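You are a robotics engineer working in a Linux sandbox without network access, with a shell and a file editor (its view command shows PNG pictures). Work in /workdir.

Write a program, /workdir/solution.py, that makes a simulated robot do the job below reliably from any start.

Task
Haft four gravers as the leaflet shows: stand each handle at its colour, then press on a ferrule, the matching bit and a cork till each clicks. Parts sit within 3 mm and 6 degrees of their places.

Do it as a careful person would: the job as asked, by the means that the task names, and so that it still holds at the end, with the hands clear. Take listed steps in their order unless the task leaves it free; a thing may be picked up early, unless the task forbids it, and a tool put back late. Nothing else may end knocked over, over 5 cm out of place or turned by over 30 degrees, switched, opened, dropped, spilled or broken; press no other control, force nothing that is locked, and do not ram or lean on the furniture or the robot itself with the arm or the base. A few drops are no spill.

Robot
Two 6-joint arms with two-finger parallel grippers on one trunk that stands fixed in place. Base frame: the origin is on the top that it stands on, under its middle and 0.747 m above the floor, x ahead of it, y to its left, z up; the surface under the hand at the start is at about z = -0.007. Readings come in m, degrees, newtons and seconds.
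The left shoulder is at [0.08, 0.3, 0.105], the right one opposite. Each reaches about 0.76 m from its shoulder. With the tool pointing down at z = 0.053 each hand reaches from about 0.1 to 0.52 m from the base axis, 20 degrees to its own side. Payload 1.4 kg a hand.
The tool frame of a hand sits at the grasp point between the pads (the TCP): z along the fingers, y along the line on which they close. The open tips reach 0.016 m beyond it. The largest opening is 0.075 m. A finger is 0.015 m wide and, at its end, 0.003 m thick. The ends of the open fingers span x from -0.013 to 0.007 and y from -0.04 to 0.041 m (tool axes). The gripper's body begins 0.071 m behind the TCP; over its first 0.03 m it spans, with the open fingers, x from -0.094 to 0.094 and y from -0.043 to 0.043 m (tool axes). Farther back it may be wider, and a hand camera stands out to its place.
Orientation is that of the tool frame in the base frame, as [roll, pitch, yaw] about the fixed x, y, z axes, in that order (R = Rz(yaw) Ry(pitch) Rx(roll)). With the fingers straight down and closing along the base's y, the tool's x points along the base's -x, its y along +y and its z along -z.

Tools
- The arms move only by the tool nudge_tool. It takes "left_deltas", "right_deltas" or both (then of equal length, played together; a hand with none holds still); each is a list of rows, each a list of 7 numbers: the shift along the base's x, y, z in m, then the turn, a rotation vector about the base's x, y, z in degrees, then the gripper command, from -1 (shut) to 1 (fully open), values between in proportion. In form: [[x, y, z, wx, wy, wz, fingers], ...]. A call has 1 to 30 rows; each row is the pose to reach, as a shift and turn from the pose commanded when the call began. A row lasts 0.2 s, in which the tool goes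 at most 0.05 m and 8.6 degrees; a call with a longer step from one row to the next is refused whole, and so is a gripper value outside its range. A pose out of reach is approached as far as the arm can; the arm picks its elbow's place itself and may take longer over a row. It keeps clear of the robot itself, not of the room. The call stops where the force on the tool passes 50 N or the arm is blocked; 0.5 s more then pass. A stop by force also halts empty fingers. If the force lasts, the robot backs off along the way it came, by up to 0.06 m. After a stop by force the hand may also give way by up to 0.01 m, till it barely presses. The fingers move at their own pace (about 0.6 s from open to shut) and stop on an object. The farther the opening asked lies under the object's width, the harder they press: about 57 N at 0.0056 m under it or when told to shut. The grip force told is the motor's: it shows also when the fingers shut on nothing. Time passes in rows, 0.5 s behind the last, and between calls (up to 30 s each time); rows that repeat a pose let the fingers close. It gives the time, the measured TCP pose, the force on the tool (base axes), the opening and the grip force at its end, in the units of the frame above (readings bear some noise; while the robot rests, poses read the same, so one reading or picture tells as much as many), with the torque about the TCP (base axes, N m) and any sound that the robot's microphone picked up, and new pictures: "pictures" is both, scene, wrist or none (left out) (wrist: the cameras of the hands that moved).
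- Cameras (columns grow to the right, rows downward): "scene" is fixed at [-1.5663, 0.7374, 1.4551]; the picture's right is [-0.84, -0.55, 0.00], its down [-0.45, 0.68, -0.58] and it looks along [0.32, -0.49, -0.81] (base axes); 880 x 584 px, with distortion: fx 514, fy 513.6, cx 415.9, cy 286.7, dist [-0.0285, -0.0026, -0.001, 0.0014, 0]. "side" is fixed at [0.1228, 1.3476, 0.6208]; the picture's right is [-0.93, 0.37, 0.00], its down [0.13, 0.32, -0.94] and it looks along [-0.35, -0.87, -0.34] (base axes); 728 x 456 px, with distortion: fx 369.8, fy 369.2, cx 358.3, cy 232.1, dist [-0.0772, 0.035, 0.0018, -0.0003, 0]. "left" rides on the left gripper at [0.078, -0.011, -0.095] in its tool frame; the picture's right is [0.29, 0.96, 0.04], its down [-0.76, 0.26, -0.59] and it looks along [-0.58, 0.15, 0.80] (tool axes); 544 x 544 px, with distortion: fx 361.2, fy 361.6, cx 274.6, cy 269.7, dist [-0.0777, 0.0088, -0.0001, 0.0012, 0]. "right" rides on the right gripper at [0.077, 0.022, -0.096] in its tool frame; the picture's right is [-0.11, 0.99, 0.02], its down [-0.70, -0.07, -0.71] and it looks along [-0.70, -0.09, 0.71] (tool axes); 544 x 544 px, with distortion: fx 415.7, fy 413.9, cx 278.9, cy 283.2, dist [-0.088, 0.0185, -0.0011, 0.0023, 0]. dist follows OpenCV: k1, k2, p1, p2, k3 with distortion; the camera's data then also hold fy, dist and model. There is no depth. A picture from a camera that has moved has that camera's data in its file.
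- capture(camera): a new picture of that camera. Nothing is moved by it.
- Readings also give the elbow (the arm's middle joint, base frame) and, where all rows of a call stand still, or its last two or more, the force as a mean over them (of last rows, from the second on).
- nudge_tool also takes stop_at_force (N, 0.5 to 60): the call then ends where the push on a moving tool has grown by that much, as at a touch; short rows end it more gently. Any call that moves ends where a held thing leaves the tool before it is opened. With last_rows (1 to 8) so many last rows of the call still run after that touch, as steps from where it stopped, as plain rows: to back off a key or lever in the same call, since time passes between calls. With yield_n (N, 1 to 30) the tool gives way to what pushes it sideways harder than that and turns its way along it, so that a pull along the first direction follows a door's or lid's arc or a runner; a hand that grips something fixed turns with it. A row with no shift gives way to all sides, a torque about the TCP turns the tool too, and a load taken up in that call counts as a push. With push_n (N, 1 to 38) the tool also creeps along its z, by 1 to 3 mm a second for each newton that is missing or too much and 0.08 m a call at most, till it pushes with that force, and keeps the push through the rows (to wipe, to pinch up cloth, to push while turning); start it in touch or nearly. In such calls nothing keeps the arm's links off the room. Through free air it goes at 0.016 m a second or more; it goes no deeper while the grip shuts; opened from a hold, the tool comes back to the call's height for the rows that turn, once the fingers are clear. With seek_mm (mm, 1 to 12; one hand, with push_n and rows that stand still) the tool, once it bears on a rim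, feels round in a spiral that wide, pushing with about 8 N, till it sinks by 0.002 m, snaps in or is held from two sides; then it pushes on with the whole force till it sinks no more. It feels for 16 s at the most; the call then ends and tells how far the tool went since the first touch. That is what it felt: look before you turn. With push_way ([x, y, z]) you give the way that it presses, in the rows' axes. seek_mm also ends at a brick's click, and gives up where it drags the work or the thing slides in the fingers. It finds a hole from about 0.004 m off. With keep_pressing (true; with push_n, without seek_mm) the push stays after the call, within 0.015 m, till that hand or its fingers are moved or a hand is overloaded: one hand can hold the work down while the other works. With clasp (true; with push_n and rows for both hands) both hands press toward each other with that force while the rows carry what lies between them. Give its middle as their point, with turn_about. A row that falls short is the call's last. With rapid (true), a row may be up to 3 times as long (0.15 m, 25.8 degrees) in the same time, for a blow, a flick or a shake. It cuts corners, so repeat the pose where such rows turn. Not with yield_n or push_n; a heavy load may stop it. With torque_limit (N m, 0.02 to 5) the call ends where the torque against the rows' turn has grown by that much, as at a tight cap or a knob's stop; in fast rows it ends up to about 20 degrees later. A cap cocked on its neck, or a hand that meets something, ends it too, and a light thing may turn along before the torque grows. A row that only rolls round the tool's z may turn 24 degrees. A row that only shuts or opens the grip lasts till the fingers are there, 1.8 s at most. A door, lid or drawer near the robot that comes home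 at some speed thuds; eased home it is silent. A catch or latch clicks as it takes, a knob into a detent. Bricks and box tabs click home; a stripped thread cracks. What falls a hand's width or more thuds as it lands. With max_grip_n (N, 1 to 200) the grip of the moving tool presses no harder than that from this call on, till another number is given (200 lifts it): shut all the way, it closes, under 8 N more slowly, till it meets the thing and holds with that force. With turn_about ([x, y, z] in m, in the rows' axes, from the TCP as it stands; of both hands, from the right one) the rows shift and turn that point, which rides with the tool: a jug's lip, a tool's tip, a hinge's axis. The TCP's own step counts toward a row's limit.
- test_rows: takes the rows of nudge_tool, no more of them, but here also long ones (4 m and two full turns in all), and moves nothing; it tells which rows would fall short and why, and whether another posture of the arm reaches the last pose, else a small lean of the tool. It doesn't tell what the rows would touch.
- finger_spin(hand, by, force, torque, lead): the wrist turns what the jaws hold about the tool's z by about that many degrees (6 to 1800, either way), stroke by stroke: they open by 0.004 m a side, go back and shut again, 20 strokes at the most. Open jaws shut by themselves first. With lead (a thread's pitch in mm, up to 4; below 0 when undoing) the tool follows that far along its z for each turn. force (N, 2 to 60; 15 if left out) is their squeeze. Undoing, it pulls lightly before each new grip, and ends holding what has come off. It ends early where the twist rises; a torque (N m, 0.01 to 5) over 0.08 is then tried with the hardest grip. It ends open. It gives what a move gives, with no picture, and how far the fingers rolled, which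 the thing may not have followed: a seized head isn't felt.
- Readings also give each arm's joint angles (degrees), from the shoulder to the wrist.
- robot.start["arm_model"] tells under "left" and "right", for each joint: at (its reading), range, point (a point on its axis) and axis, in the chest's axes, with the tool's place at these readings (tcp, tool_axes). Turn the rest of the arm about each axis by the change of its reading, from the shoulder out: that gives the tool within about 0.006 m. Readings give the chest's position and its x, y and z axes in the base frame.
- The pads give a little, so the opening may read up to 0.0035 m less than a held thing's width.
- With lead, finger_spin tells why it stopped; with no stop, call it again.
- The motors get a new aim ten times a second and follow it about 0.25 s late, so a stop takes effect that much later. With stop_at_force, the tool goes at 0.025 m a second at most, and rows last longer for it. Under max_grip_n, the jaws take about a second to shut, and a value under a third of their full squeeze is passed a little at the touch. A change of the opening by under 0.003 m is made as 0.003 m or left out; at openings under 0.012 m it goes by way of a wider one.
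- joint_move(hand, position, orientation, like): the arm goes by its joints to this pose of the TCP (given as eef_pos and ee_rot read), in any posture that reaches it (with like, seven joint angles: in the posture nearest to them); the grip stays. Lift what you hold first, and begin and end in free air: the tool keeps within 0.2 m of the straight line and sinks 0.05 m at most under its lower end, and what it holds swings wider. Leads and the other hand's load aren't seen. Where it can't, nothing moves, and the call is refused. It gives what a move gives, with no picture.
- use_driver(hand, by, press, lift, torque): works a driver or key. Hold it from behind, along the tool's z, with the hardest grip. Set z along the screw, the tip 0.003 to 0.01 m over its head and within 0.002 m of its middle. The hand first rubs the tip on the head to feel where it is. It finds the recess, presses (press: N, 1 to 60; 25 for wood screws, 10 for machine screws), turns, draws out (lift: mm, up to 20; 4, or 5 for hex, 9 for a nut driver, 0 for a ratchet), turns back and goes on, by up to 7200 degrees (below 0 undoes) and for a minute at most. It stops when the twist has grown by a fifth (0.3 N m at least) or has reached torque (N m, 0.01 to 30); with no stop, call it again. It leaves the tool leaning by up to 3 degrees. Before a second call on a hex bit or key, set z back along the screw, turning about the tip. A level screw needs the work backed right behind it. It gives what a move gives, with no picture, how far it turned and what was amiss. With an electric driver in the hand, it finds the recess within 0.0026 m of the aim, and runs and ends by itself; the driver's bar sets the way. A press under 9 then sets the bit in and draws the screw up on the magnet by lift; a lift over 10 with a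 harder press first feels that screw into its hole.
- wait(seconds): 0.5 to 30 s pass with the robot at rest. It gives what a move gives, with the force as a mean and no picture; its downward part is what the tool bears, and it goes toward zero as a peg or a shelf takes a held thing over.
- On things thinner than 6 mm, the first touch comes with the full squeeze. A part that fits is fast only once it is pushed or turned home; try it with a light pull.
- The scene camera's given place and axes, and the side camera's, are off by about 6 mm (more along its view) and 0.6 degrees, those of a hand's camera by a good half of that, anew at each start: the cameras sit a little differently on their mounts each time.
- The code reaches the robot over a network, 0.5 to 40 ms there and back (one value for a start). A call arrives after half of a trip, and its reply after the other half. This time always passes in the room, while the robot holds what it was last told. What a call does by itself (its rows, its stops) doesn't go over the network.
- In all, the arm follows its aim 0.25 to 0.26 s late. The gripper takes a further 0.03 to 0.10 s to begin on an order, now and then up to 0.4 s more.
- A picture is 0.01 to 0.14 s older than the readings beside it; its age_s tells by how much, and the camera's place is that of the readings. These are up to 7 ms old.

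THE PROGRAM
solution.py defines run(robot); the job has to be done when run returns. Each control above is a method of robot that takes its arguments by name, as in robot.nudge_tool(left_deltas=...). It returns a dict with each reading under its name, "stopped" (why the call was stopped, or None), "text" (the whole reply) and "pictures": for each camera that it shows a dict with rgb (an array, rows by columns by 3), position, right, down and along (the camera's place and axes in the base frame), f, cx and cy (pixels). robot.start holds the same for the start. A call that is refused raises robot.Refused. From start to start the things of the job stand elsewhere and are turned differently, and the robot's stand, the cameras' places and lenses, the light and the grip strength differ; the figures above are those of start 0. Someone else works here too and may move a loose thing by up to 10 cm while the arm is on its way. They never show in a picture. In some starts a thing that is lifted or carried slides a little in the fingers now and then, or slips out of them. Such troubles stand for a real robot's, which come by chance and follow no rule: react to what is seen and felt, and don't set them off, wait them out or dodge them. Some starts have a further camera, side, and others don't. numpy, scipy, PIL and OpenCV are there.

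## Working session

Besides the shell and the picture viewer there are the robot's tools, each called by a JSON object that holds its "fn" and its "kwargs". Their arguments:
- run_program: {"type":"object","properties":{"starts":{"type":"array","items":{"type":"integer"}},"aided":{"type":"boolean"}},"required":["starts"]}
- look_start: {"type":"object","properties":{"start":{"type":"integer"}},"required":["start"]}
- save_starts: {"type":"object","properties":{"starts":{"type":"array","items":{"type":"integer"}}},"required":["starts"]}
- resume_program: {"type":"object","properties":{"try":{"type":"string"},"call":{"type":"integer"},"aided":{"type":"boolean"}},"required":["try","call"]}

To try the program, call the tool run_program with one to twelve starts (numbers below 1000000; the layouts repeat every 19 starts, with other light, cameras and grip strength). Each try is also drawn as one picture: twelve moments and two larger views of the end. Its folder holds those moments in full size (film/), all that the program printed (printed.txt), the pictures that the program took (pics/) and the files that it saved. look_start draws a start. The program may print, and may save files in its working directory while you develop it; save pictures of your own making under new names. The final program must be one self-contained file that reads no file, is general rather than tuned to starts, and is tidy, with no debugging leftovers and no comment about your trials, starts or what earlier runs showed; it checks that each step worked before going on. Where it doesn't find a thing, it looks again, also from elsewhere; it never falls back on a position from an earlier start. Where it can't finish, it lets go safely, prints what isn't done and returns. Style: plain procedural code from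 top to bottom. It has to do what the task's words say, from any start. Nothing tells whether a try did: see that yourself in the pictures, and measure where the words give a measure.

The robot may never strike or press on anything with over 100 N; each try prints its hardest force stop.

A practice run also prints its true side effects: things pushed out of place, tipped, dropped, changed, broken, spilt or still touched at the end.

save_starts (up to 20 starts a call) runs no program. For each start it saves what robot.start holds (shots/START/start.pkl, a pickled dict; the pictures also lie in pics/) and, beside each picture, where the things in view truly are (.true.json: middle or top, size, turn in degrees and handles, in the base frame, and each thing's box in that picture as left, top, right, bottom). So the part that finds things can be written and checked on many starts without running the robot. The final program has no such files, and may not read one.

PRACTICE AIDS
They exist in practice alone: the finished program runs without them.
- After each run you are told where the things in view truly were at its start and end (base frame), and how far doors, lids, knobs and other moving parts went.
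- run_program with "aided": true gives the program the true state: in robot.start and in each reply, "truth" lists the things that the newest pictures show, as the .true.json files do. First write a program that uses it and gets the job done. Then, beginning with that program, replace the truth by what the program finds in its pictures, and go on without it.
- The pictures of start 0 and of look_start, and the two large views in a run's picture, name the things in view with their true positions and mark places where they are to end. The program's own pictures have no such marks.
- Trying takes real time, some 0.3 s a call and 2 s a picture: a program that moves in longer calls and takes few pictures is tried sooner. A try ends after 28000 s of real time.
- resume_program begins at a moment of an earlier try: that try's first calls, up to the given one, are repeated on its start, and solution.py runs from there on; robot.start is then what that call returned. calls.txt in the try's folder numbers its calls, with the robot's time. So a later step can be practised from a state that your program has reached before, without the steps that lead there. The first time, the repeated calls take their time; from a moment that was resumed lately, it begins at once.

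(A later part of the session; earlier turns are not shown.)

```bash
cd /workdir; python3 -c "
import json,pickle
for s in range(19):
    d=json.load(open(f'shots/{s}/pics/000_scene.true.json'))
    st=pickle.load(open(f'shots/{s}/start.pkl','rb'))
    print('=====',s, st['left_eef_pos'], st['right_eef_pos'], list(st['pictures']))
    for c,p in st['pictures'].items(): print('   ',c,p['position'],p['along'],p['f'],p['rgb'].shape)
    for t in sorted(d['things'],key=lambda t:t['name'].split()[-1]+t['name']):
        print('  %-22s'%t['name'],t['centre'],t['size'],t['yaw'],t['tilt'],t['foot_top_z'], {k:v for k,v in t.items() if k not in ('name','centre','size','yaw','tilt','foot_top_z','box')} or '')
" > layouts.txt; head -180 layouts.txt
```

```text
===== 0 [0.3977, 0.2942, 0.115] [0.3974, -0.2943, 0.1197] ['scene', 'right', 'left', 'side']
    scene [-1.5663  0.7374  1.4551] [ 0.3198 -0.4873 -0.8126] 514.0 (584, 880, 3)
    right [ 0.3238 -0.2725  0.2187] [ 0.682  -0.0795 -0.727 ] 415.7 (544, 544, 3)
    left [0.322  0.2835 0.2082] [ 0.5675  0.1369 -0.8119] 361.2 (544, 544, 3)
    side [0.1228 1.3476 0.6208] [-0.3498 -0.8729 -0.3401] 369.8 (456, 728, 3)
  blue banded bit        [0.297, -0.231, 0.051] [0.012, 0.012, 0.093] 72.0 0 [0.005, 0.097] 
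  green banded bit       [0.442, -0.207, 0.051] [0.012, 0.012, 0.093] 108.0 0 [0.005, 0.097] 
  red banded bit         [0.347, -0.202, 0.054] [0.012, 0.012, 0.093] -81.0 0 [0.007, 0.1] 
  yellow banded bit      [0.399, -0.194, 0.054] [0.012, 0.012, 0.093] -81.0 0 [0.007, 0.1] 
  graver parts board     [0.344, -0.007, 0.009] [0.483, 0.222, 0.032] -81.0 0 [-0.007, 0.025] 
  brass ferrule          [0.241, 0.111, 0.01] [0.019, 0.019, 0.011] -129.0 0 [0.005, 0.016] 
  brass ferrule          [0.264, 0.008, 0.01] [0.019, 0.019, 0.011] -81.0 0 [0.005, 0.016] 
  brass ferrule          [0.272, -0.045, 0.01] [0.019, 0.019, 0.011] -81.0 0 [0.005, 0.016] 
  cork guard             [0.362, 0.144, 0.012] [0.016, 0.016, 0.023] -168.0 90 [0.002, 0.022] 
  cork guard             [0.422, 0.032, 0.016] [0.016, 0.016, 0.023] -81.0 0 [0.005, 0.028] 
  cork guard             [0.485, -0.072, 0.001] [0.016, 0.016, 0.023] -76.0 90 [-0.007, 0.009] 
  cork guard             [0.492, -0.125, 0.001] [0.016, 0.016, 0.023] -166.0 90 [-0.007, 0.009] 
  blue banded handle     [0.159, 0.216, 0.027] [0.03, 0.03, 0.068] 36.0 0 [-0.007, 0.06] 
  green banded handle    [0.394, 0.196, 0.038] [0.03, 0.03, 0.068] -81.0 0 [0.005, 0.072] 
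  red banded handle      [0.342, 0.188, 0.038] [0.03, 0.03, 0.068] -81.0 0 [0.005, 0.072] 
  yellow banded handle   [0.289, 0.18, 0.038] [0.03, 0.03, 0.068] -81.0 0 [0.005, 0.072] 
===== 1 [0.3983, 0.2942, 0.1144] [0.3982, -0.295, 0.1208] ['scene', 'right', 'left', 'side']
    scene [-0.9132  0.8508  1.5464] [ 0.0501 -0.5807 -0.8126] 423.7 (584, 880, 3)
    right [ 0.3159 -0.2771  0.2197] [ 0.621  -0.0623 -0.7813] 406.1 (544, 544, 3)
    left [0.3211 0.2769 0.2092] [ 0.6386  0.0661 -0.7666] 463.1 (544, 544, 3)
    side [-2.1407  0.6675  0.75  ] [ 0.645  -0.6505 -0.401 ] 404.2 (456, 728, 3)
  blue banded bit        [0.43, -0.207, 0.056] [0.011, 0.011, 0.091] -77.0 0 [0.011, 0.102] 
  green banded bit       [0.278, -0.241, 0.056] [0.011, 0.011, 0.091] 8.0 0 [0.011, 0.102] 
  red banded bit         [0.328, -0.23, 0.056] [0.011, 0.011, 0.091] -77.0 0 [0.011, 0.102] 
  yellow banded bit      [0.383, -0.24, 0.054] [0.011, 0.011, 0.091] 74.0 0 [0.008, 0.099] 
  graver parts board     [0.312, -0.039, 0.012] [0.473, 0.218, 0.031] -77.0 0 [-0.003, 0.028] 
  brass ferrule          [0.195, 0.047, 0.014] [0.018, 0.018, 0.011] -57.0 0 [0.008, 0.019] 
  cork guard             [0.406, 0.115, 0.005] [0.016, 0.016, 0.023] 12.0 88 [-0.006, 0.015] 
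  cork guard             [0.29, 0.1, 0.016] [0.016, 0.016, 0.023] 96.0 88 [0.005, 0.027] 
  cork guard             [0.486, -0.264, 0.005] [0.016, 0.016, 0.023] -28.0 90 [-0.003, 0.013] 
  cork guard             [0.443, -0.052, 0.005] [0.016, 0.016, 0.023] 175.0 90 [-0.003, 0.013] 
  blue banded handle     [0.238, 0.072, 0.041] [0.029, 0.029, 0.066] 100.0 0 [0.008, 0.074] 
  green banded handle    [0.346, 0.163, 0.041] [0.029, 0.029, 0.066] -77.0 0 [0.008, 0.074] 
  red banded handle      [0.295, 0.151, 0.041] [0.029, 0.029, 0.066] -77.0 0 [0.008, 0.074] 
  yellow banded handle   [0.244, 0.139, 0.041] [0.029, 0.029, 0.066] -77.0 0 [0.008, 0.074] 
  iron hafting holder    [0.312, -0.039, 0.02] [0.212, 0.057, 0.025] -77.0 0 [0.008, 0.033] 
  graver leaflet         [0.569, -0.031, 0.129] [0.42, 0.193, 0.265] -77.0 0 [-0.003, 0.262] 
===== 2 [0.3965, 0.2947, 0.1234] [0.3961, -0.2946, 0.1283] ['scene', 'right', 'left', 'side']
    scene [-1.6082  0.8121  1.4868] [ 0.3045 -0.4408 -0.8444] 518.2 (584, 880, 3)
    right [ 0.3164 -0.2727  0.2275] [ 0.6418 -0.0862 -0.762 ] 387.7 (544, 544, 3)
    left [0.3174 0.2763 0.2196] [ 0.6243  0.096  -0.7753] 381.2 (544, 544, 3)
    side [0.1244 1.4129 0.6106] [-0.3708 -0.8699 -0.3252] 372.4 (456, 728, 3)
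  blue banded bit        [0.33, -0.19, 0.052] [0.011, 0.011, 0.089] -46.0 0 [0.007, 0.096] 
  green banded bit       [0.225, -0.174, 0.054] [0.011, 0.011, 0.089] 34.0 0 [0.01, 0.099] 
  red banded bit         [0.276, -0.17, 0.054] [0.011, 0.011, 0.089] 13.0 0 [0.01, 0.099] 
  yellow banded bit      [0.378, -0.163, 0.054] [0.011, 0.011, 0.089] 137.0 0 [0.01, 0.099] 
  graver parts board     [0.288, 0.016, 0.011] [0.463, 0.213, 0.031] -86.0 0 [-0.004, 0.027] 
  label feeder           [0.278, 0.386, -0.224] [0.12, 0.118, 0.075] -86.0 0 [-0.262, -0.187] 
  cork guard             [0.284, 0.158, 0.015] [0.016, 0.016, 0.022] 120.0 90 [0.005, 0.024] 
  cork guard             [0.192, 0.137, 0.015] [0.016, 0.016, 0.022] 113.0 90 [0.005, 0.024] 
  cork guard             [0.369, -0.004, 0.018] [0.016, 0.016, 0.022] -86.0 0 [0.007, 0.029] 
  cork guard             [0.439, -0.024, 0.004] [0.016, 0.016, 0.022] 71.0 90 [-0.004, 0.012] 
  blue banded handle     [0.199, 0.195, 0.04] [0.029, 0.029, 0.065] -86.0 0 [0.007, 0.072] 
  green banded handle    [0.351, 0.206, 0.04] [0.029, 0.029, 0.065] -86.0 0 [0.007, 0.072] 
  red banded handle      [0.344, 0.122, 0.04] [0.029, 0.029, 0.065] 41.0 0 [0.007, 0.072] 
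  yellow banded handle   [0.25, 0.199, 0.04] [0.029, 0.029, 0.065] -86.0 0 [0.007, 0.072] 
  iron hafting holder    [0.288, 0.016, 0.019] [0.207, 0.056, 0.024] -86.0 0 [0.007, 0.031] 
  graver leaflet         [0.565, -0.025, 0.129] [0.42, 0.193, 0.265] -85.0 0 [-0.004, 0.261] 
===== 3 [0.3973, 0.2943, 0.1234] [0.3988, -0.2952, 0.1202] ['scene', 'right', 'left', 'side']
    scene [-1.1888 -1.1147  1.5018] [ 0.1577  0.6723 -0.7233] 488.1 (584, 880, 3)
    right [ 0.3214 -0.2778  0.2165] [ 0.6728 -0.1461 -0.7252] 422.3 (544, 544, 3)
    left [0.3144 0.281  0.2184] [ 0.6625  0.2004 -0.7218] 420.7 (544, 544, 3)
    side [-2.2074  1.2823  0.9978] [ 0.5694 -0.6925 -0.4431] 502.3 (456, 728, 3)
  blue banded bit        [0.347, -0.26, 0.055] [0.011, 0.011, 0.091] -87.0 0 [0.01, 0.101] 
  green banded bit       [0.295, -0.263, 0.055] [0.011, 0.011, 0.091] -35.0 0 [0.01, 0.101] 
  red banded bit         [0.242, -0.266, 0.055] [0.011, 0.011, 0.091] -32.0 0 [0.01, 0.101] 
  yellow banded bit      [0.167, -0.268, 0.053] [0.011, 0.011, 0.091] 159.0 0 [0.007, 0.098] 
  graver parts board     [0.257, -0.074, 0.011] [0.476, 0.219, 0.031] -87.0 0 [-0.005, 0.027] 
  brass ferrule          [0.186, -0.157, 0.012] [0.018, 0.018, 0.011] -87.0 0 [0.007, 0.018] 
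  cork guard             [0.334, 0.009, 0.018] [0.016, 0.016, 0.023] -87.0 0 [0.007, 0.03] 
  cork guard             [0.272, 0.068, 0.015] [0.016, 0.016, 0.023] 79.0 90 [0.005, 0.025] 
  cork guard             [0.364, -0.066, 0.015] [0.016, 0.016, 0.023] -179.0 90 [0.005, 0.025] 
  red tape gun           [0.374, -0.403, -0.234] [0.307, 0.125, 0.058] 15.0 0 [-0.263, -0.205] {'handles': [[0.288, -0.443, -0.234]]}
  blue banded handle     [0.168, 0.111, 0.04] [0.03, 0.03, 0.067] -87.0 0 [0.007, 0.073] 
  green banded handle    [0.355, 0.079, 0.04] [0.03, 0.03, 0.067] 19.0 0 [0.007, 0.073] 
  red banded handle      [0.273, 0.117, 0.04] [0.03, 0.03, 0.067] -87.0 0 [0.007, 0.073] 
  yellow banded handle   [0.22, 0.114, 0.04] [0.03, 0.03, 0.067] -87.0 0 [0.007, 0.073] 
  iron hafting holder    [0.257, -0.074, 0.019] [0.213, 0.057, 0.025] -87.0 0 [0.007, 0.032] 
  graver leaflet         [0.532, -0.045, 0.128] [0.42, 0.193, 0.265] -90.0 0 [-0.005, 0.261] 
===== 4 [0.3962, 0.2948, 0.1222] [0.3985, -0.2942, 0.1203] ['scene', 'right', 'left', 'side']
    scene [-1.4858 -0.521   1.5401] [ 0.3591  0.573  -0.7367] 474.3 (584, 880, 3)
    right [ 0.3239 -0.2832  0.2157] [ 0.5683 -0.1506 -0.8089] 370.8 (544, 544, 3)
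    left [0.3193 0.2841 0.2186] [ 0.5897  0.1863 -0.7859] 412.2 (544, 544, 3)
    side [ 0.2146 -1.1274  0.428 ] [-0.2999  0.9182 -0.259 ] 463.5 (456, 728, 3)
  blue banded bit        [0.328, -0.139, 0.053] [0.011, 0.011, 0.09] -101.0 0 [0.008, 0.098] 
  green banded bit       [0.176, -0.109, 0.053] [0.011, 0.011, 0.09] -156.0 0 [0.008, 0.098] 
  red banded bit         [0.278, -0.148, 0.052] [0.011, 0.011, 0.09] 1.0 4 [0.007, 0.098] 
  yellow banded bit      [0.226, -0.119, 0.053] [0.011, 0.011, 0.09] -89.0 0 [0.008, 0.098] 
  brass ferrule          [0.23, 0.151, 0.01] [0.018, 0.018, 0.011] -101.0 0 [0.005, 0.016] 
  brass ferrule          [0.22, 0.1, 0.01] [0.018, 0.018, 0.011] -101.0 0 [0.005, 0.016] 
  brass ferrule          [0.21, 0.05, 0.01] [0.018, 0.018, 0.011] -101.0 0 [0.005, 0.016] 
  brass ferrule          [0.2, -0.001, 0.01] [0.018, 0.018, 0.011] -101.0 0 [0.005, 0.016] 
  cork guard             [0.382, 0.121, 0.016] [0.016, 0.016, 0.023] -101.0 0 [0.005, 0.027] 
  cork guard             [0.371, 0.07, 0.016] [0.016, 0.016, 0.023] -101.0 0 [0.005, 0.027] 
  cork guard             [0.309, -0.22, 0.002] [0.016, 0.016, 0.023] 30.0 90 [-0.006, 0.009] 
  cork guard             [0.395, -0.118, 0.002] [0.016, 0.016, 0.023] 171.0 90 [-0.006, 0.009] 
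  blue banded handle     [0.348, 0.2, 0.038] [0.029, 0.029, 0.066] -101.0 0 [0.005, 0.07] 
  green banded handle    [0.423, 0.342, 0.007] [0.029, 0.029, 0.066] -37.0 93 [-0.014, 0.028] 
  red banded handle      [0.242, 0.2, 0.038] [0.029, 0.029, 0.066] 156.0 0 [0.005, 0.07] 
  yellow banded handle   [0.299, 0.249, 0.038] [0.029, 0.029, 0.066] -101.0 0 [0.005, 0.07] 
===== 5 [0.3977, 0.2948, 0.1085] [0.3981, -0.2947, 0.1202] ['scene', 'right', 'left', 'side']
    scene [-1.2295  1.8038  1.3941] [ 0.1357 -0.7964 -0.5893] 589.8 (584, 880, 3)
    right [ 0.3141 -0.282   0.2194] [ 0.5962 -0.0815 -0.7988] 393.9 (544, 544, 3)
    left [0.3161 0.2787 0.2051] [ 0.6734  0.1022 -0.7322] 382.8 (544, 544, 3)
    side [0.0993 1.6536 0.5196] [-0.4011 -0.8824 -0.2458] 348.9 (456, 728, 3)
  blue banded bit        [0.375, -0.196, 0.05] [0.011, 0.011, 0.09] 153.0 0 [0.004, 0.095] 
  green banded bit       [0.22, -0.18, 0.05] [0.011, 0.011, 0.09] -27.0 0 [0.004, 0.095] 
  red banded bit         [0.272, -0.185, 0.05] [0.011, 0.011, 0.09] -141.0 0 [0.004, 0.095] 
  yellow banded bit      [0.323, -0.19, 0.05] [0.011, 0.011, 0.09] -96.0 0 [0.004, 0.095] 
  graver parts board     [0.316, 0.0, 0.006] [0.471, 0.217, 0.031] -96.0 0 [-0.01, 0.021] 
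  red bell box           [0.488, 0.404, -0.23] [0.05, 0.05, 0.075] -96.0 0 [-0.268, -0.193] 
  teal lamp box          [0.478, 0.305, -0.238] [0.052, 0.052, 0.06] -96.0 0 [-0.268, -0.208] 
  label feeder           [0.37, 0.366, -0.23] [0.12, 0.118, 0.075] -96.0 0 [-0.268, -0.193] 
  cork guard             [0.361, -0.259, -0.002] [0.016, 0.016, 0.023] -37.0 90 [-0.01, 0.006] 
  cork guard             [0.427, -0.233, -0.002] [0.016, 0.016, 0.023] -87.0 90 [-0.01, 0.006] 
  blue banded handle     [0.258, 0.195, 0.035] [0.029, 0.029, 0.066] -96.0 0 [0.002, 0.067] 
  green banded handle    [0.386, 0.127, 0.035] [0.029, 0.029, 0.066] 59.0 0 [0.002, 0.067] 
  red banded handle      [0.361, 0.185, 0.035] [0.029, 0.029, 0.066] -96.0 0 [0.002, 0.067] 
  yellow banded handle   [0.31, 0.19, 0.035] [0.029, 0.029, 0.066] -96.0 0 [0.002, 0.067] 
  iron hafting holder    [0.316, 0.0, 0.014] [0.211, 0.057, 0.025] -96.0 0 [0.002, 0.026] 
  graver leaflet         [0.59, 0.002, 0.123] [0.42, 0.193, 0.265] -90.0 0 [-0.01, 0.256] 
===== 6 [0.3962, 0.2945, 0.116] [0.3969, -0.2938, 0.1213] ['scene', 'right', 'left', 'side']
    scene [-1.4281  1.3726  1.5156] [ 0.2392 -0.7251 -0.6458] 527.5 (584, 880, 3)
    right [ 0.3229 -0.2768  0.2209] [ 0.629  -0.11   -0.7695] 412.4 (544, 544, 3)
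    left [0.3199 0.2803 0.2137] [ 0.6015  0.0598 -0.7966] 426.3 (544, 544, 3)
    side [-2.1573  1.2804  0.9498] [ 0.5599 -0.7241 -0.4027] 495.0 (456, 728, 3)
  blue banded bit        [0.277, -0.267, 0.054] [0.011, 0.011, 0.092] -98.0 0 [0.008, 0.1] 
  green banded bit       [0.382, -0.255, 0.054] [0.011, 0.011, 0.092] 137.0 0 [0.008, 0.1] 
  red banded bit         [0.33, -0.261, 0.054] [0.011, 0.011, 0.092] 107.0 0 [0.008, 0.1] 
  graver parts board     [0.283, -0.073, 0.009] [0.479, 0.22, 0.032] -84.0 0 [-0.006, 0.025] 
  red bell box           [0.366, 0.358, -0.227] [0.05, 0.05, 0.075] -84.0 0 [-0.264, -0.189] 
  label feeder           [0.258, 0.296, -0.227] [0.12, 0.118, 0.075] -84.0 0 [-0.264, -0.189] 
  cork guard             [0.355, 0.014, 0.017] [0.016, 0.016, 0.023] -84.0 0 [0.005, 0.028] 
  cork guard             [0.361, -0.038, 0.017] [0.016, 0.016, 0.023] -84.0 0 [0.005, 0.028] 
  cork guard             [0.424, -0.154, 0.002] [0.016, 0.016, 0.023] -38.0 90 [-0.006, 0.01] 
  cork guard             [0.413, -0.052, 0.002] [0.016, 0.016, 0.023] -163.0 90 [-0.006, 0.01] 
  blue banded handle     [0.253, 0.067, 0.039] [0.03, 0.03, 0.067] 13.0 0 [0.005, 0.072] 
  green banded handle    [0.364, 0.091, 0.039] [0.03, 0.03, 0.067] 159.0 0 [0.005, 0.072] 
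  red banded handle      [0.288, 0.12, 0.039] [0.03, 0.03, 0.067] -84.0 0 [0.005, 0.072] 
  yellow banded handle   [0.19, 0.067, 0.039] [0.03, 0.03, 0.067] -136.0 0 [0.005, 0.072] 
  iron hafting holder    [0.283, -0.073, 0.018] [0.214, 0.057, 0.025] -84.0 0 [0.005, 0.03] 
  graver leaflet         [0.552, -0.088, 0.126] [0.42, 0.193, 0.265] -82.0 0 [-0.006, 0.259] 
===== 7 [0.3931, 0.2942, 0.1191] [0.3986, -0.2948, 0.1205] ['scene', 'right', 'left', 'side']
    scene [-1.831   0.4541  1.349 ] [ 0.4447 -0.4466 -0.7764] 534.9 (584, 880, 3)
    right [ 0.3219 -0.2767  0.2203] [ 0.6726 -0.1819 -0.7173] 397.7 (544, 544, 3)
    left [0.3173 0.2826 0.2144] [ 0.6737  0.1229 -0.7286] 424.1 (544, 544, 3)
    side [0.1309 1.5214 0.911 ] [-0.3141 -0.8528 -0.4173] 485.5 (456, 728, 3)
  blue banded bit        [0.443, -0.215, 0.054] [0.011, 0.011, 0.091] -38.0 0 [0.008, 0.099] 
  green banded bit       [0.291, -0.253, 0.054] [0.011, 0.011, 0.091] -137.0 0 [0.008, 0.099] 
  red banded bit         [0.342, -0.24, 0.054] [0.011, 0.011, 0.091] -76.0 0 [0.008, 0.099] 
  yellow banded bit      [0.392, -0.228, 0.054] [0.011, 0.011, 0.091] 15.0 0 [0.008, 0.099] 
  graver parts board     [0.32, -0.05, 0.01] [0.475, 0.218, 0.031] -76.0 0 [-0.006, 0.025] 
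  brass ferrule          [0.24, -0.044, 0.011] [0.018, 0.018, 0.011] -76.0 0 [0.005, 0.016] 
  brass ferrule          [0.253, -0.094, 0.011] [0.018, 0.018, 0.011] -76.0 0 [0.005, 0.016] 
  brass ferrule          [0.266, -0.145, 0.011] [0.018, 0.018, 0.011] -76.0 0 [0.005, 0.016] 
  cork guard             [0.378, 0.114, 0.013] [0.016, 0.016, 0.023] 173.0 90 [0.005, 0.022] 
  cork guard             [0.332, 0.097, 0.013] [0.016, 0.016, 0.023] -122.0 90 [0.005, 0.022] 
  cork guard             [0.479, -0.177, 0.002] [0.016, 0.016, 0.023] -155.0 90 [-0.006, 0.01] 
  cork guard             [0.471, -0.015, 0.002] [0.016, 0.016, 0.023] 109.0 90 [-0.006, 0.01] 
  blue banded handle     [0.228, 0.083, 0.039] [0.029, 0.029, 0.066] 9.0 0 [0.005, 0.072] 
  green banded handle    [0.349, 0.153, 0.039] [0.029, 0.029, 0.066] -76.0 0 [0.005, 0.072] 
  red banded handle      [0.298, 0.14, 0.039] [0.029, 0.029, 0.066] -76.0 0 [0.005, 0.072] 
  yellow banded handle   [0.247, 0.127, 0.039] [0.029, 0.029, 0.066] -76.0 0 [0.005, 0.072] 
===== 8 [0.3962, 0.2944, 0.1152] [0.398, -0.2951, 0.1198] ['scene', 'right', 'left', 'side']
    scene [0.3274 0.239  1.5545] [-0.4575 -0.1597 -0.8747] 411.0 (584, 880, 3)
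    right [ 0.3234 -0.274   0.2167] [ 0.5689 -0.0884 -0.8176] 412.2 (544, 544, 3)
    left [0.3172 0.28   0.2078] [ 0.6067  0.0764 -0.7913] 372.7 (544, 544, 3)
    side [-1.4929  1.9051  0.7936] [ 0.2602 -0.9311 -0.2555] 460.6 (456, 728, 3)
  green banded bit       [0.357, -0.201, 0.057] [0.011, 0.011, 0.089] -160.0 0 [0.012, 0.101] 
  red banded bit         [0.408, -0.201, 0.057] [0.011, 0.011, 0.089] 35.0 0 [0.012, 0.101] 
  graver parts board     [0.331, -0.016, 0.014] [0.464, 0.213, 0.031] -90.0 0 [-0.001, 0.029] 
  red bell box           [0.46, 0.405, -0.222] [0.05, 0.05, 0.075] -90.0 0 [-0.259, -0.184] 
  label feeder           [0.346, 0.354, -0.222] [0.12, 0.118, 0.075] -90.0 0 [-0.26, -0.184] 
  cork guard             [0.415, 0.132, 0.018] [0.016, 0.016, 0.022] 93.0 90 [0.01, 0.025] 
  cork guard             [0.391, 0.1, 0.018] [0.016, 0.016, 0.022] 178.0 90 [0.01, 0.025] 
```

```bash
cd /workdir; mkdir -p v; python3 -c "
from PIL import Image
W=Image.new('RGB',(4*440,5*300))
for s in range(19):
    im=Image.open(f'shots/{s}/pics/000_scene.png'); im.thumbnail((440,300))
    W.paste(im,((s%4)*440,(s//4)*300))
W.save('v/scenes.png')
im=Image.open('shots/0/pics/000_scene.png').crop((0,30,260,260)).resize((1040,920),Image.LANCZOS); im.save('v/a.png')
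"
```

```text
(no output)
```

View /workdir/v/scenes.png

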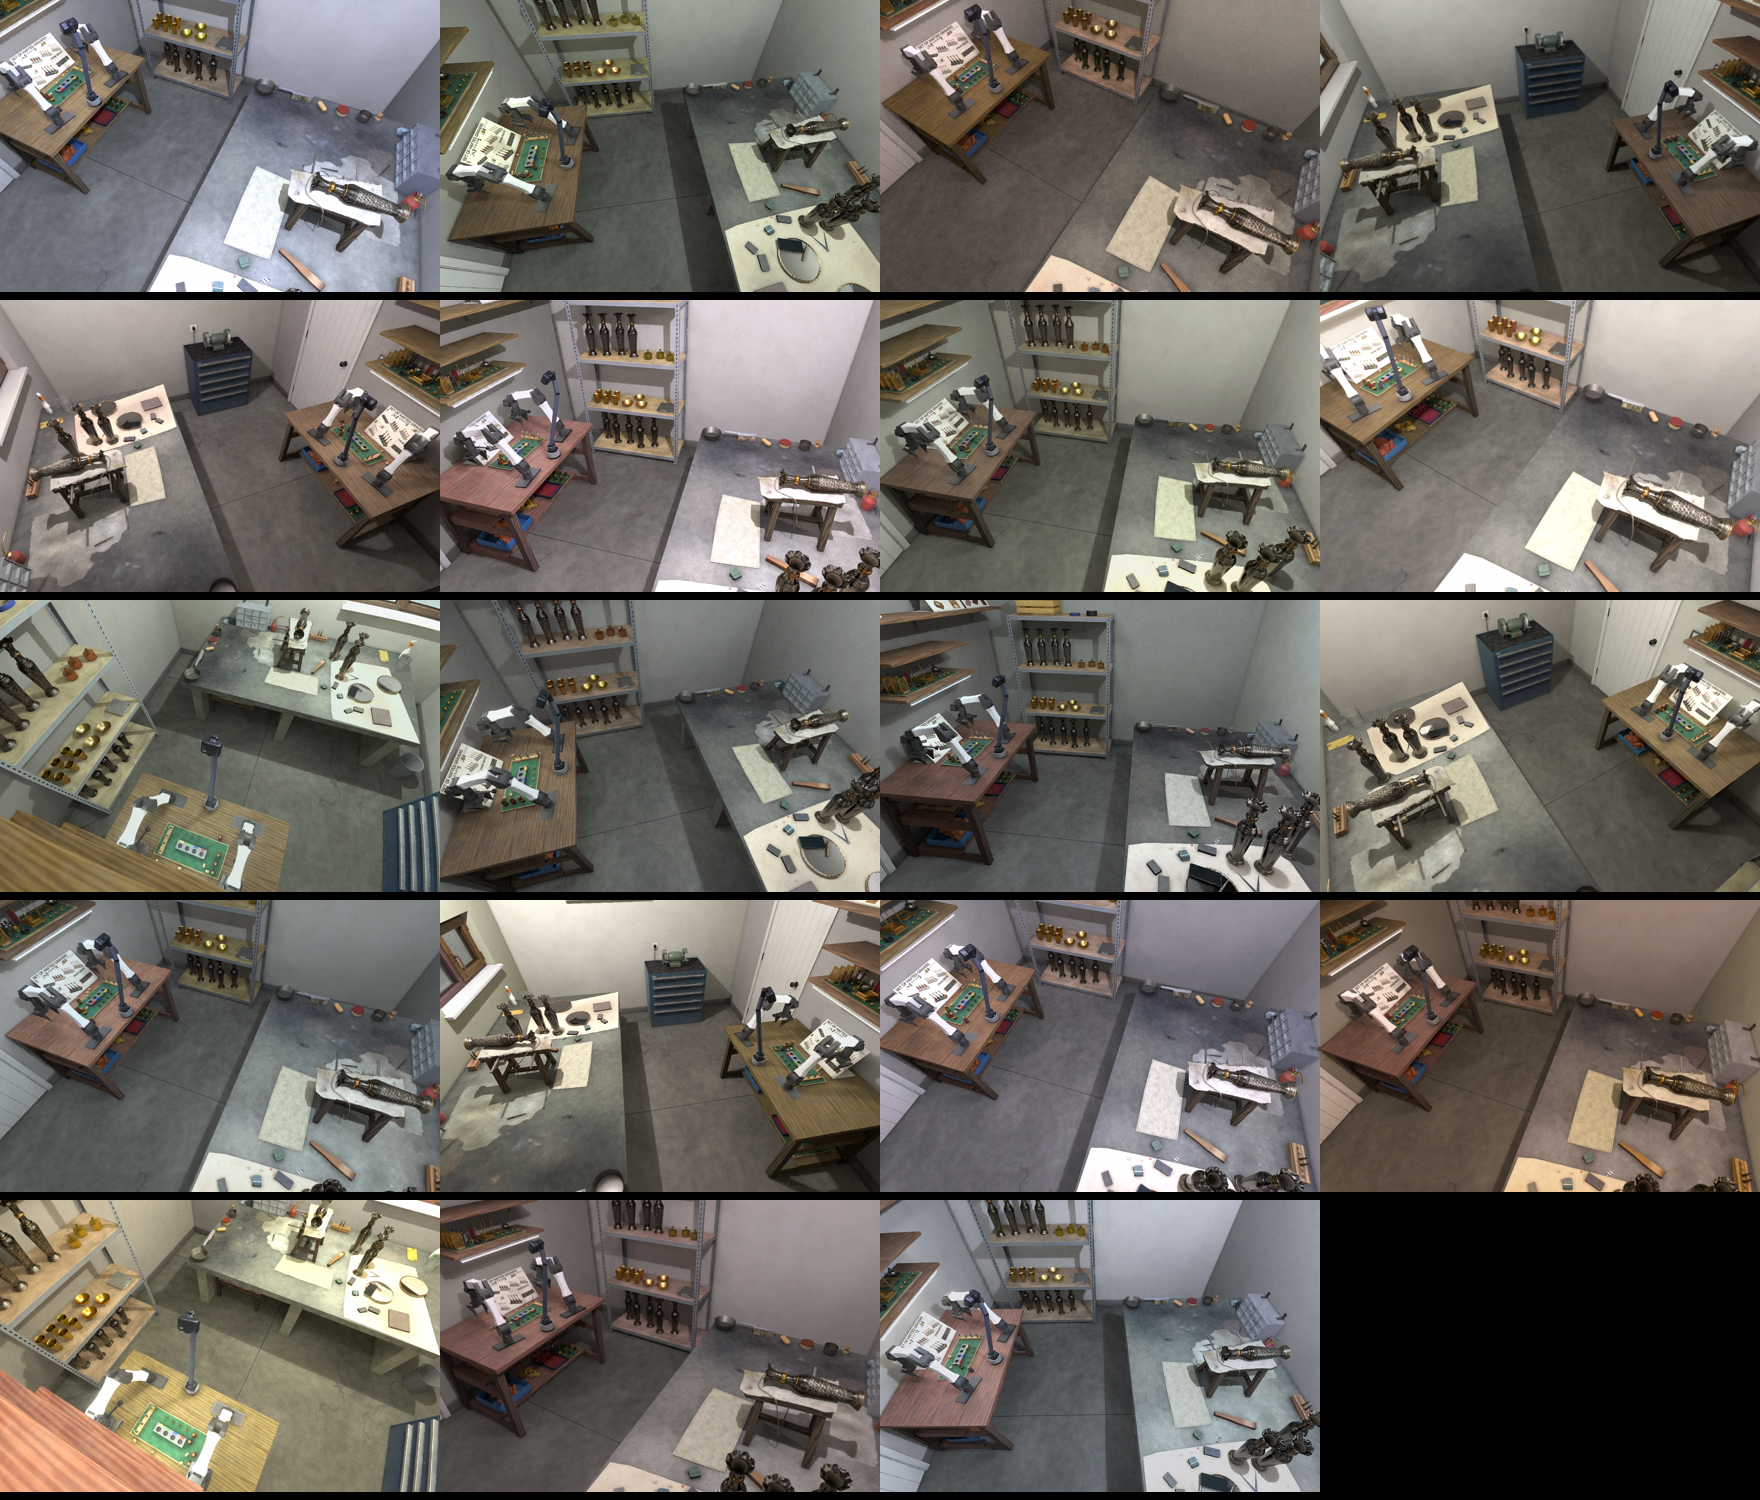

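View /workdir/v/a.png

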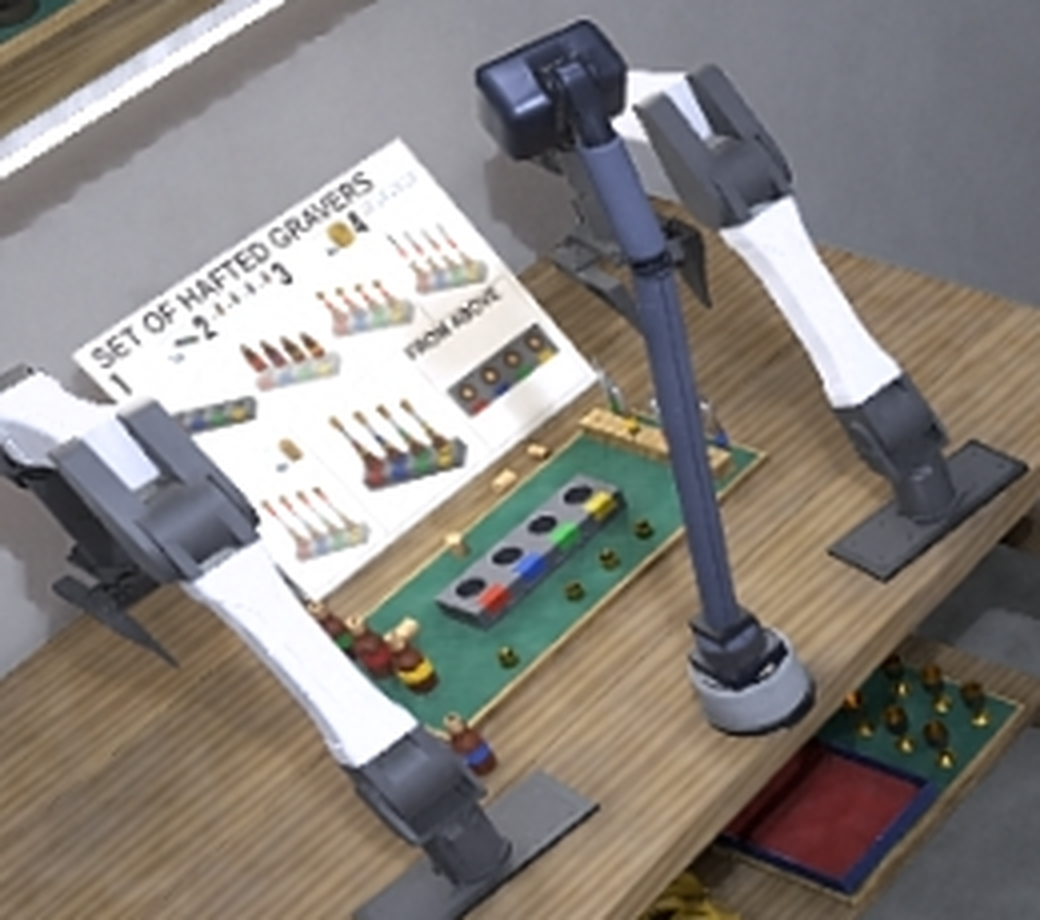

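```bash
cd /workdir; cat > lay.py <<'E'
import json,pickle,sys,glob
for s in map(int,sys.argv[1:]):
    d=json.load(open(f'shots/{s}/pics/000_scene.true.json'))
    print('==',s)
    for kind in ('board','holder','leaflet','handle','ferrule','bit','guard'):
        L=[t for t in d['things'] if t['name'].split()[-1]==kind]
        if L: print('  ',kind,' '.join('%s(%d,%d,%d|%s)'%(t['name'][0] if kind in('bit','handle') else '',*[round(1000*v) for v in t['centre']], ('T%d y%d'%(t['tilt'],t['yaw']) if t['tilt'] or kind in('board','leaflet','holder') else '')) for t in L))
E
python3 lay.py 8 9 10 11 12 13 14 15 16 17 18
```

```text
== 8
   board (331,-16,14|T0 y-90)
   holder (331,-16,22|T0 y-90)
   leaflet (612,26,131|T0 y-92)
   handle r(356,170,42|) b(200,143,31|) g(407,170,42|) y(305,170,42|)
   bit r(408,-201,57|) g(357,-201,57|)
   guard (415,132,18|T90 y93) (391,100,18|T90 y178) (458,-44,6|T90 y84) (471,-208,6|T90 y139)
== 9
   board (283,50,15|T0 y-86)
   holder (283,50,23|T0 y-86)
   leaflet (570,46,131|T0 y-87)
   handle r(295,251,45|) g(349,256,45|) y(240,247,45|)
   ferrule (201,72,16|) (205,17,16|) (209,-38,16|)
   bit r(193,-163,58|) b(270,-151,61|) g(380,-142,61|) y(325,-147,61|)
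   guard (370,201,18|T90 y87) (332,184,18|T88 y-177) (416,-217,7|T90 y-133)
== 10
   handle r(327,147,42|) b(221,151,42|) g(372,114,42|) y(274,149,42|)
   ferrule (217,67,14|) (217,-15,14|) (215,-68,14|) (214,-120,14|)
   bit r(260,-235,57|) b(313,-237,57|) g(207,-233,57|) y(365,-239,57|)
   guard (274,-268,17|T90 y-19) (309,90,17|T90 y100) (421,-148,8|T180 y-16) (395,-245,17|T90 y95)
== 11
   handle r(272,222,45|) b(165,229,45|) g(324,173,45|) y(219,226,45|)
   ferrule (178,127,17|) (157,61,17|) (153,8,17|) (150,-46,17|)
   bit r(194,-163,61|) b(301,-170,61|) g(140,-160,61|) y(247,-166,61|)
   guard (242,178,19|T90 y-71) (337,121,19|T90 y-76) (320,-255,8|T90 y-150) (367,-172,8|T90 y-96)
== 12
   board (332,-69,10|T0 y-92)
   holder (332,-69,18|T0 y-92)
   leaflet (624,-98,126|T0 y-93)
   handle r(366,126,40|) b(190,185,28|) g(430,41,40|) y(312,128,40|)
   ferrule (256,15,11|)
   bit r(298,-263,55|) b(352,-265,55|) g(405,-267,55|)
   guard (337,74,14|T90 y-67) (416,-45,17|) (484,-140,2|T90 y-160) (470,-101,2|T90 y-174)
== 13
   board (288,-109,15|T0 y-97)
   holder (288,-109,23|T0 y-97)
   leaflet (560,-144,132|T0 y-97)
   handle r(337,72,43|) b(284,47,43|) g(388,66,43|) y(232,63,43|)
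   ferrule (217,-74,16|)
   bit b(340,-303,58|) g(289,-297,58|) y(238,-290,58|)
   guard (323,31,18|T88 y160) (365,35,18|T90 y169) (390,-238,12|T55 y-29) (429,-222,8|T90 y-155)
== 14
   board (324,-73,14|T0 y-88)
   holder (324,-73,22|T0 y-88)
   leaflet (599,-36,130|T0 y-89)
   handle r(342,121,43|) b(178,112,31|) g(393,67,43|) y(289,119,43|)
   bit r(247,-289,55|) b(305,-267,58|) g(411,-262,58|) y(358,-264,58|)
   guard (402,10,21|) (325,59,17|T90 y83) (471,-213,6|T90 y-119) (436,-338,6|T90 y132)
== 15
   board (315,0,12|T0 y-85)
   holder (315,0,20|T0 y-85)
   leaflet (609,-71,129|T0 y-82)
   handle r(393,136,41|) b(141,205,29|) g(328,142,41|) y(254,160,41|)
   bit r(356,-185,56|) b(304,-190,56|) g(253,-194,56|) y(408,-181,56|)
   guard (248,114,16|T90 y-124) (392,33,19|) (409,-264,4|T90 y-25)
== 16
   board (335,19,8|T0 y-93)
   holder (335,19,16|T0 y-93)
   leaflet (601,-14,124|T0 y-90)
   handle r(370,211,37|) b(318,157,37|) g(423,209,37|) y(273,162,37|)
   bit r(299,-173,53|) b(353,-176,53|) g(406,-178,53|) y(246,-171,53|)
   guard (388,169,11|T90 y-26) (443,159,11|T90 y-69) (463,-30,3|T180 y-2) (458,-170,0|T90 y-112)
== 17
   board (315,10,7|T0 y-80)
   holder (315,10,15|T0 y-80)
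   leaflet (616,-75,123|T0 y-80)
   handle r(331,159,36|) b(208,126,36|) g(358,212,36|) y(254,194,36|)
   bit r(427,-165,51|) b(271,-193,51|) g(364,-196,48|) y(323,-184,51|)
   guard (278,150,10|T90 y149) (350,281,-1|T90 y149) (454,-2,-1|T90 y-78) (469,-112,-1|T90 y12)
== 18
   board (301,28,7|T0 y-76)
   holder (301,28,15|T0 y-76)
   leaflet (572,12,124|T0 y-73)
   handle r(281,217,35|) b(132,147,24|) g(220,143,35|) y(341,193,35|)
   bit r(270,-173,50|) b(321,-161,50|) g(371,-149,50|) y(421,-136,50|)
   guard (311,162,10|T90 y131) (372,72,14|) (413,62,-1|T88 y27) (416,-174,10|T90 y107)
```

```bash
cd /workdir; cat > kin.py <<'E'
import numpy as np, pickle
from scipy.spatial.transform import Rotation as Rot
def fk(m, q, chest=np.array([0,0,0.105]), pts=False):
    R=np.eye(3); t=np.zeros(3); P=[];A=[]
    for i in range(7):
        a=np.array(m['axis'][i]); p=np.array(m['point'][i])
        P.append(R@p+t+chest); A.append(R@a)
        if not a.any(): continue
        Ri=Rot.from_rotvec(a/np.linalg.norm(a)*np.radians(q[i]-m['at'][i])).as_matrix()
        t=t+R@(p-Ri@p); R=R@Ri
    p=R@np.array(m['tcp'])+t+chest; Rt=R@np.array(m['tool_axes']).T
    if pts: return p,Rt,np.array(P),np.array(A)
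    return p,Rt
def ik(m,p,R,q0=None,margin=0):
    q=np.array(m['at'] if q0 is None else q0,float); rg=np.array(m['range'])
    lo=rg[:,0]+margin; hi=rg[:,1]-margin; lo[2]=hi[2]=0
    for it in range(60):
        pc,Rc,P,A=fk(m,q,pts=True)
        e=np.r_[p-pc,0.2*Rot.from_matrix(R@Rc.T).as_rotvec()]
        if np.linalg.norm(e)<1e-5: break
        J=np.vstack([np.cross(A,pc-P).T,0.2*A.T])
        dq=J.T@np.linalg.solve(J@J.T+1e-5*np.eye(6),e)
        dq*=min(1,0.4/np.abs(dq).max())
        q=np.clip(q+np.degrees(dq),lo,hi)
    return q,np.linalg.norm(e)
E
python3 -c "
from kin import *
np.set_printoptions(precision=4,suppress=True,linewidth=200)
for s in (0,5):
  st=pickle.load(open(f'shots/{s}/start.pkl','rb'))
  for h in ('left','right'):
    m=st['arm_model'][h]
    print(Rot.from_euler('xyz',st[h+'_ee_rot'],degrees=True).as_matrix()-np.array(m['tool_axes']).T)
    p,R,P,A=fk(m,[0,0,0,90,0,90,0],pts=True)
    print(p,R,np.c_[P,A],sep='\n')
"
```

```text
[[ 0.     -0.0001 -0.0005]
 [-0.      0.     -0.0006]
 [ 0.0005 -0.0006  0.    ]]
[0.5653 0.2999 0.385 ]
[[-0.      0.0001  1.    ]
 [-0.      1.     -0.0001]
 [-1.     -0.     -0.0001]]
[[ 0.06    0.3     0.0641  0.      0.     -1.    ]
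 [ 0.08    0.3     0.105   0.0001  1.      0.    ]
 [ 0.08    0.3     0.105   0.      0.      0.    ]
 [ 0.08    0.3     0.369   0.0001  1.      0.    ]
 [ 0.325   0.3     0.429   0.0001  1.     -0.    ]
 [ 0.399   0.3     0.4685  0.0001 -0.      1.    ]
 [ 0.4343  0.3     0.429  -1.      0.0001  0.0001]]
[[ 0.      0.0005 -0.    ]
 [ 0.0005  0.      0.0003]
 [-0.      0.0003  0.    ]]
[ 0.5653 -0.3     0.3851]
[[ 0.0001  0.      1.    ]
 [-0.      1.     -0.    ]
 [-1.0001 -0.      0.0001]]
[[ 0.06   -0.3     0.0641  0.      0.      1.    ]
 [ 0.08   -0.3     0.105   0.      1.0001  0.    ]
 [ 0.08   -0.3     0.105   0.      0.      0.    ]
 [ 0.08   -0.3     0.3691  0.      1.0001  0.    ]
 [ 0.3249 -0.3     0.4291  0.      1.0001  0.    ]
 [ 0.3989 -0.3     0.4686  0.0001 -0.     -1.    ]
 [ 0.4343 -0.3     0.4291  1.     -0.      0.0001]]
[[ 0.      0.     -0.0007]
 [ 0.0001  0.      0.0003]
 [ 0.0007  0.0003 -0.    ]]
[0.5654 0.2999 0.3851]
[[-0.0001  0.0001  1.    ]
 [ 0.      1.     -0.0001]
 [-1.      0.0001  0.    ]]
[[ 0.06    0.3     0.0641  0.      0.     -1.    ]
 [ 0.08    0.3     0.105   0.      1.      0.    ]
 [ 0.08    0.3     0.105   0.      0.      0.    ]
 [ 0.08    0.2999  0.369   0.      1.      0.    ]
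 [ 0.325   0.3     0.4291  0.      1.     -0.    ]
 [ 0.399   0.3     0.4686 -0.     -0.      1.    ]
 [ 0.4343  0.3     0.429  -1.      0.0001 -0.    ]]
[[ 0.     -0.0002 -0.0007]
 [-0.0002  0.     -0.0004]
 [ 0.0007 -0.0005 -0.    ]]
[ 0.5653 -0.3     0.385 ]
[[-0.     -0.0001  1.    ]
 [ 0.      1.      0.    ]
 [-1.      0.     -0.    ]]
[[ 0.06   -0.3     0.0641  0.      0.      1.    ]
 [ 0.08   -0.3     0.105  -0.      1.      0.    ]
 [ 0.08   -0.3     0.105   0.      0.      0.    ]
 [ 0.08   -0.3     0.369  -0.      1.     -0.    ]
 [ 0.325  -0.2999  0.429  -0.      1.     -0.    ]
 [ 0.399  -0.2999  0.4686 -0.     -0.     -1.    ]
 [ 0.4342 -0.3     0.429   1.      0.     -0.    ]]
```

```bash
cd /workdir; cat > base.py <<'E'
import numpy as np, pickle, time
from scipy.spatial.transform import Rotation as Rot
np.set_printoptions(precision=4,suppress=True,linewidth=200)
def fk(m, q, chest=np.array([0,0,0.105]), pts=False):
    R=np.eye(3); t=np.zeros(3); P=[];A=[]
    for i in range(7):
        a=np.array(m['axis'][i]); p=np.array(m['point'][i])
        P.append(R@p+t+chest); A.append(R@a)
        if not a.any(): continue
        Ri=Rot.from_rotvec(a/np.linalg.norm(a)*np.radians(q[i]-m['at'][i])).as_matrix()
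        t=t+R@(p-Ri@p); R=R@Ri
    p=R@np.array(m['tcp'])+t+chest; Rt=R@np.array(m['tool_axes']).T
    if pts: return p,Rt,np.array(P),np.array(A)
    return p,Rt
def ik(m,p,R,q0=None,margin=0):
    q=np.array(m['at'] if q0 is None else q0,float); rg=np.array(m['range'])
    lo=rg[:,0]+margin; hi=rg[:,1]-margin; lo[2]=hi[2]=0
    for it in range(60):
        pc,Rc,P,A=fk(m,q,pts=True)
        e=np.r_[p-pc,0.2*Rot.from_matrix(R@Rc.T).as_rotvec()]
        if np.linalg.norm(e)<1e-5: break
        J=np.vstack([np.cross(A,pc-P).T,0.2*A.T])
        dq=J.T@np.linalg.solve(J@J.T+1e-5*np.eye(6),e)
        dq*=min(1,0.4/np.abs(dq).max())
        q=np.clip(q+np.degrees(dq),lo,hi)
    return q,np.linalg.norm(e)
DOWN=np.diag([-1.,1,-1])
def ori(yaw,tilt,roll=0):
    "tilt>0: fingers point outward along heading yaw"
    return Rot.from_euler('xyz',[roll,-tilt,yaw],degrees=True).as_matrix()@DOWN
S={'log':[]}
def meas(r,h): return np.array(r[h+'_eef_pos']),Rot.from_euler('xyz',r[h+'_ee_rot'],degrees=True).as_matrix()
def init(robot):
    S['robot']=robot; S['last']=robot.start
    S['cmd']={h:meas(robot.start,h) for h in('left','right')}; S['g']={h:robot.start[h+'_width']/0.0375-1 for h in('left','right')}
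    log(robot.start,'start')
def log(r,tag):
    S['last']=r; d=dict(r); d['tag']=tag; d['cmd']=dict(S['cmd']); S['log'].append(d)
def save(): pickle.dump(S['log'],open('log.pkl','wb'))
def move(h,p,R=None,g=None,step=0.04,astep=7,hold=1,pic=False,tag='',quiet=False,**kw):
    p=np.array(p,float)
    if R is None: R=S['cmd'][h][1]
    if g is not None: S['g'][h]=g
    while True:
        p0,R0=S['cmd'][h]; w=np.degrees(Rot.from_matrix(R@R0.T).as_rotvec()); d=p-p0
        n=max(1,int(np.ceil(max(np.linalg.norm(d)/step,np.linalg.norm(w)/astep))))
        fr=([(i+1)/n for i in range(n)]+[1]*hold); fin=len(fr)<=30; fr=fr[:30]
        rows=[[*map(float,d*f),*map(float,w*f),float(np.clip(S['g'][h],-1,1))] for f in fr]
        a=dict(kw); a[h+'_deltas']=rows
        if pic and fin: a['pictures']='wrist'
        r=S['robot'].nudge_tool(**a)
        S['cmd'][h]=(p0+d*fr[-1],Rot.from_rotvec(np.radians(w*fr[-1])).as_matrix()@R0)
        log(r,tag)
        pm,Rm=meas(r,h)
        if not quiet: print(len(S['log'])-1,tag,h,'t',r['time_s'],'cmd',S['cmd'][h][0],'err',np.round((pm-S['cmd'][h][0])*1000,1),np.round(np.degrees(Rot.from_matrix(Rm@S['cmd'][h][1].T).as_rotvec()),1),'F',r[h+'_ft_force'],'w',r[h+'_width'],r['stopped'],r.get('sound',''))
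        if fin or r['stopped']: return r
E
python3 -c "
from base import *
st=pickle.load(open('shots/0/start.pkl','rb')); m=st['arm_model']['left']
for p,y,t in [((0.3,0.2,0.16),0,0),((0.2,0.2,0.16),0,0),((0.3,0.2,0.17),-90,0),((0.3,0.2,0.20),-110,-30),((0.3,0.1,0.18),-120,-30),((0.3,0.0,0.17),-130,-30),((0.3,0.1,0.2),-90,10),((0.35,0.05,0.25),-10,20),((0.35,0.05,0.25),-10,30),((0.2,0.3,0.18),-90,0),((0.3,0.35,0.18),-90,0),((0.3,0.25,0.22),-90,-35)]:
    print(p,y,t,ik(m,np.array(p),ori(y,t)))
"
```

```text
(0.3, 0.2, 0.16) 0 0 (array([19.388 ,  6.7527,  0.    , 89.4703, 83.7747, 90.002 , 19.3909]), np.float64(1.3653172312719957e-08))
(0.2, 0.2, 0.16) 0 0 (array([ 28.5109, -13.1162,   0.    , 108.1795,  84.9343,  90.0019,  28.5137]), np.float64(1.4784669376197718e-08))
(0.3, 0.2, 0.17) -90 0 (array([ 30.9668,   2.4236,   0.    ,  91.869 ,  85.7042,  90.0027, -59.0303]), np.float64(1.8105551458405538e-08))
(0.3, 0.2, 0.2) -110 -30 (array([ 47.1427,   8.9784,   0.    ,  87.7693,  88.    , 116.4215, -59.3731]), np.float64(0.05030147341962287))
(0.3, 0.1, 0.18) -120 -30 (array([ 59.5418,  23.3408,   0.    ,  73.7489,  88.    , 115.7876, -56.797 ]), np.float64(0.0545245536584255))
(0.3, 0.0, 0.17) -130 -30 (array([ 67.5871,  48.7352,   0.    ,  28.8154,  88.    , 116.3146, -58.9104]), np.float64(0.1478454862573264))
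(0.3, 0.1, 0.2) -90 10 (array([ 41.7821,  11.9387,   0.    ,  72.9485,  88.    ,  82.5632, -47.779 ]), np.float64(0.0022541664766889645))
(0.35, 0.05, 0.25) -10 20 (array([ 41.9865,  31.1884,   0.    ,  31.2272,  88.    , 100.4412,  30.4095]), np.float64(0.06846323822820288))
(0.35, 0.05, 0.25) -10 30 (array([ 44.5849,  16.2093,   0.    ,  58.0208,  80.3459, 106.4916,  30.8443]), np.float64(1.6895769202594855e-07))
(0.2, 0.3, 0.18) -90 0 (array([ 17.4639, -25.3469,   0.    , 111.0685,  88.    ,  90.0029, -72.5331]), np.float64(0.03426823703431019))
(0.3, 0.35, 0.18) -90 0 (array([ -1.418 ,  -5.7697,   0.    ,  97.4951,  88.    ,  90.0026, -91.4151]), np.float64(0.0014790334232315755))
(0.3, 0.25, 0.22) -90 -35 (array([ 37.0874,  15.1048,   0.    ,  75.5547,  88.    , 117.2324, -47.2982]), np.float64(0.12237599457921199))
```

```bash
cd /workdir; cat > e1.py <<'E'
def run(robot):
    init(robot)
    for h,s in (('left',1),('right',-1)):
        m=robot.start['arm_model'][h]
        r=move(h,(0.33,0.3*s,0.16),ori(0,0),pic=True)
        print(r['text']); print(r.keys())
        move(h,(0.3,0.22*s,0.175),ori(-90*s,0),pic=True)
        for q in ([10,8,0,88,84,90+30,-80],[35,12,0,82,84,90+30,-70],[52,25,0,68,84,90+30,-70]):
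            q=np.array(q,float)
            p,R=fk(m,q); print(p,R[:,2])
            move(h,p,R,pic=True)
        move(h,(0.3,0.06*s,0.17),ori(-10*s,15),pic=True)
        move(h,(0.36,0.02*s,0.2),ori(0,30),pic=True)
        move(h,(0.40,0.10*s,0.18),ori(0,30),pic=True)
        move(h,(0.25,0.33*s,0.17),ori(0,10),pic=True)
    save()
E
cat base.py e1.py > solution.py; python3 -c "
from base import *
st=pickle.load(open('shots/0/start.pkl','rb'))
for h in ('left','right'):
  for q in ([10,8,0,88,84,90+30,-80],[35,12,0,82,84,90+30,-70],[52,25,0,68,84,90+30,-70]):
    p,R=fk(st['arm_model'][h],q); print(p,R[:,2],p+R@[0.078,0,-0.095],R@[-0.62,0,0.78])
"
```

```text
[0.3754 0.367  0.2042] [ 0.0868  0.4924 -0.8661] [0.3653 0.3881 0.3249] [ 0.0819 -0.1554 -0.9808]
[0.3865 0.2166 0.2083] [ 0.3115  0.3922 -0.8655] [0.3704 0.2474 0.3262] [ 0.1355 -0.2348 -0.9588]
[0.3844 0.0781 0.1935] [ 0.4219  0.2721 -0.8649] [0.3767 0.1138 0.3109] [ 0.0712 -0.2773 -0.9544]
[ 0.3754 -0.367   0.2042] [ 0.0869 -0.4924 -0.866 ] [ 0.3654 -0.3881  0.3249] [ 0.082   0.1554 -0.9808]
[ 0.3866 -0.2167  0.2083] [ 0.3116 -0.3922 -0.8655] [ 0.3705 -0.2475  0.3262] [ 0.1356  0.2348 -0.9588]
[ 0.3845 -0.0781  0.1936] [ 0.4219 -0.272  -0.8649] [ 0.3768 -0.1138  0.3109] [ 0.0713  0.2774 -0.9544]
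```

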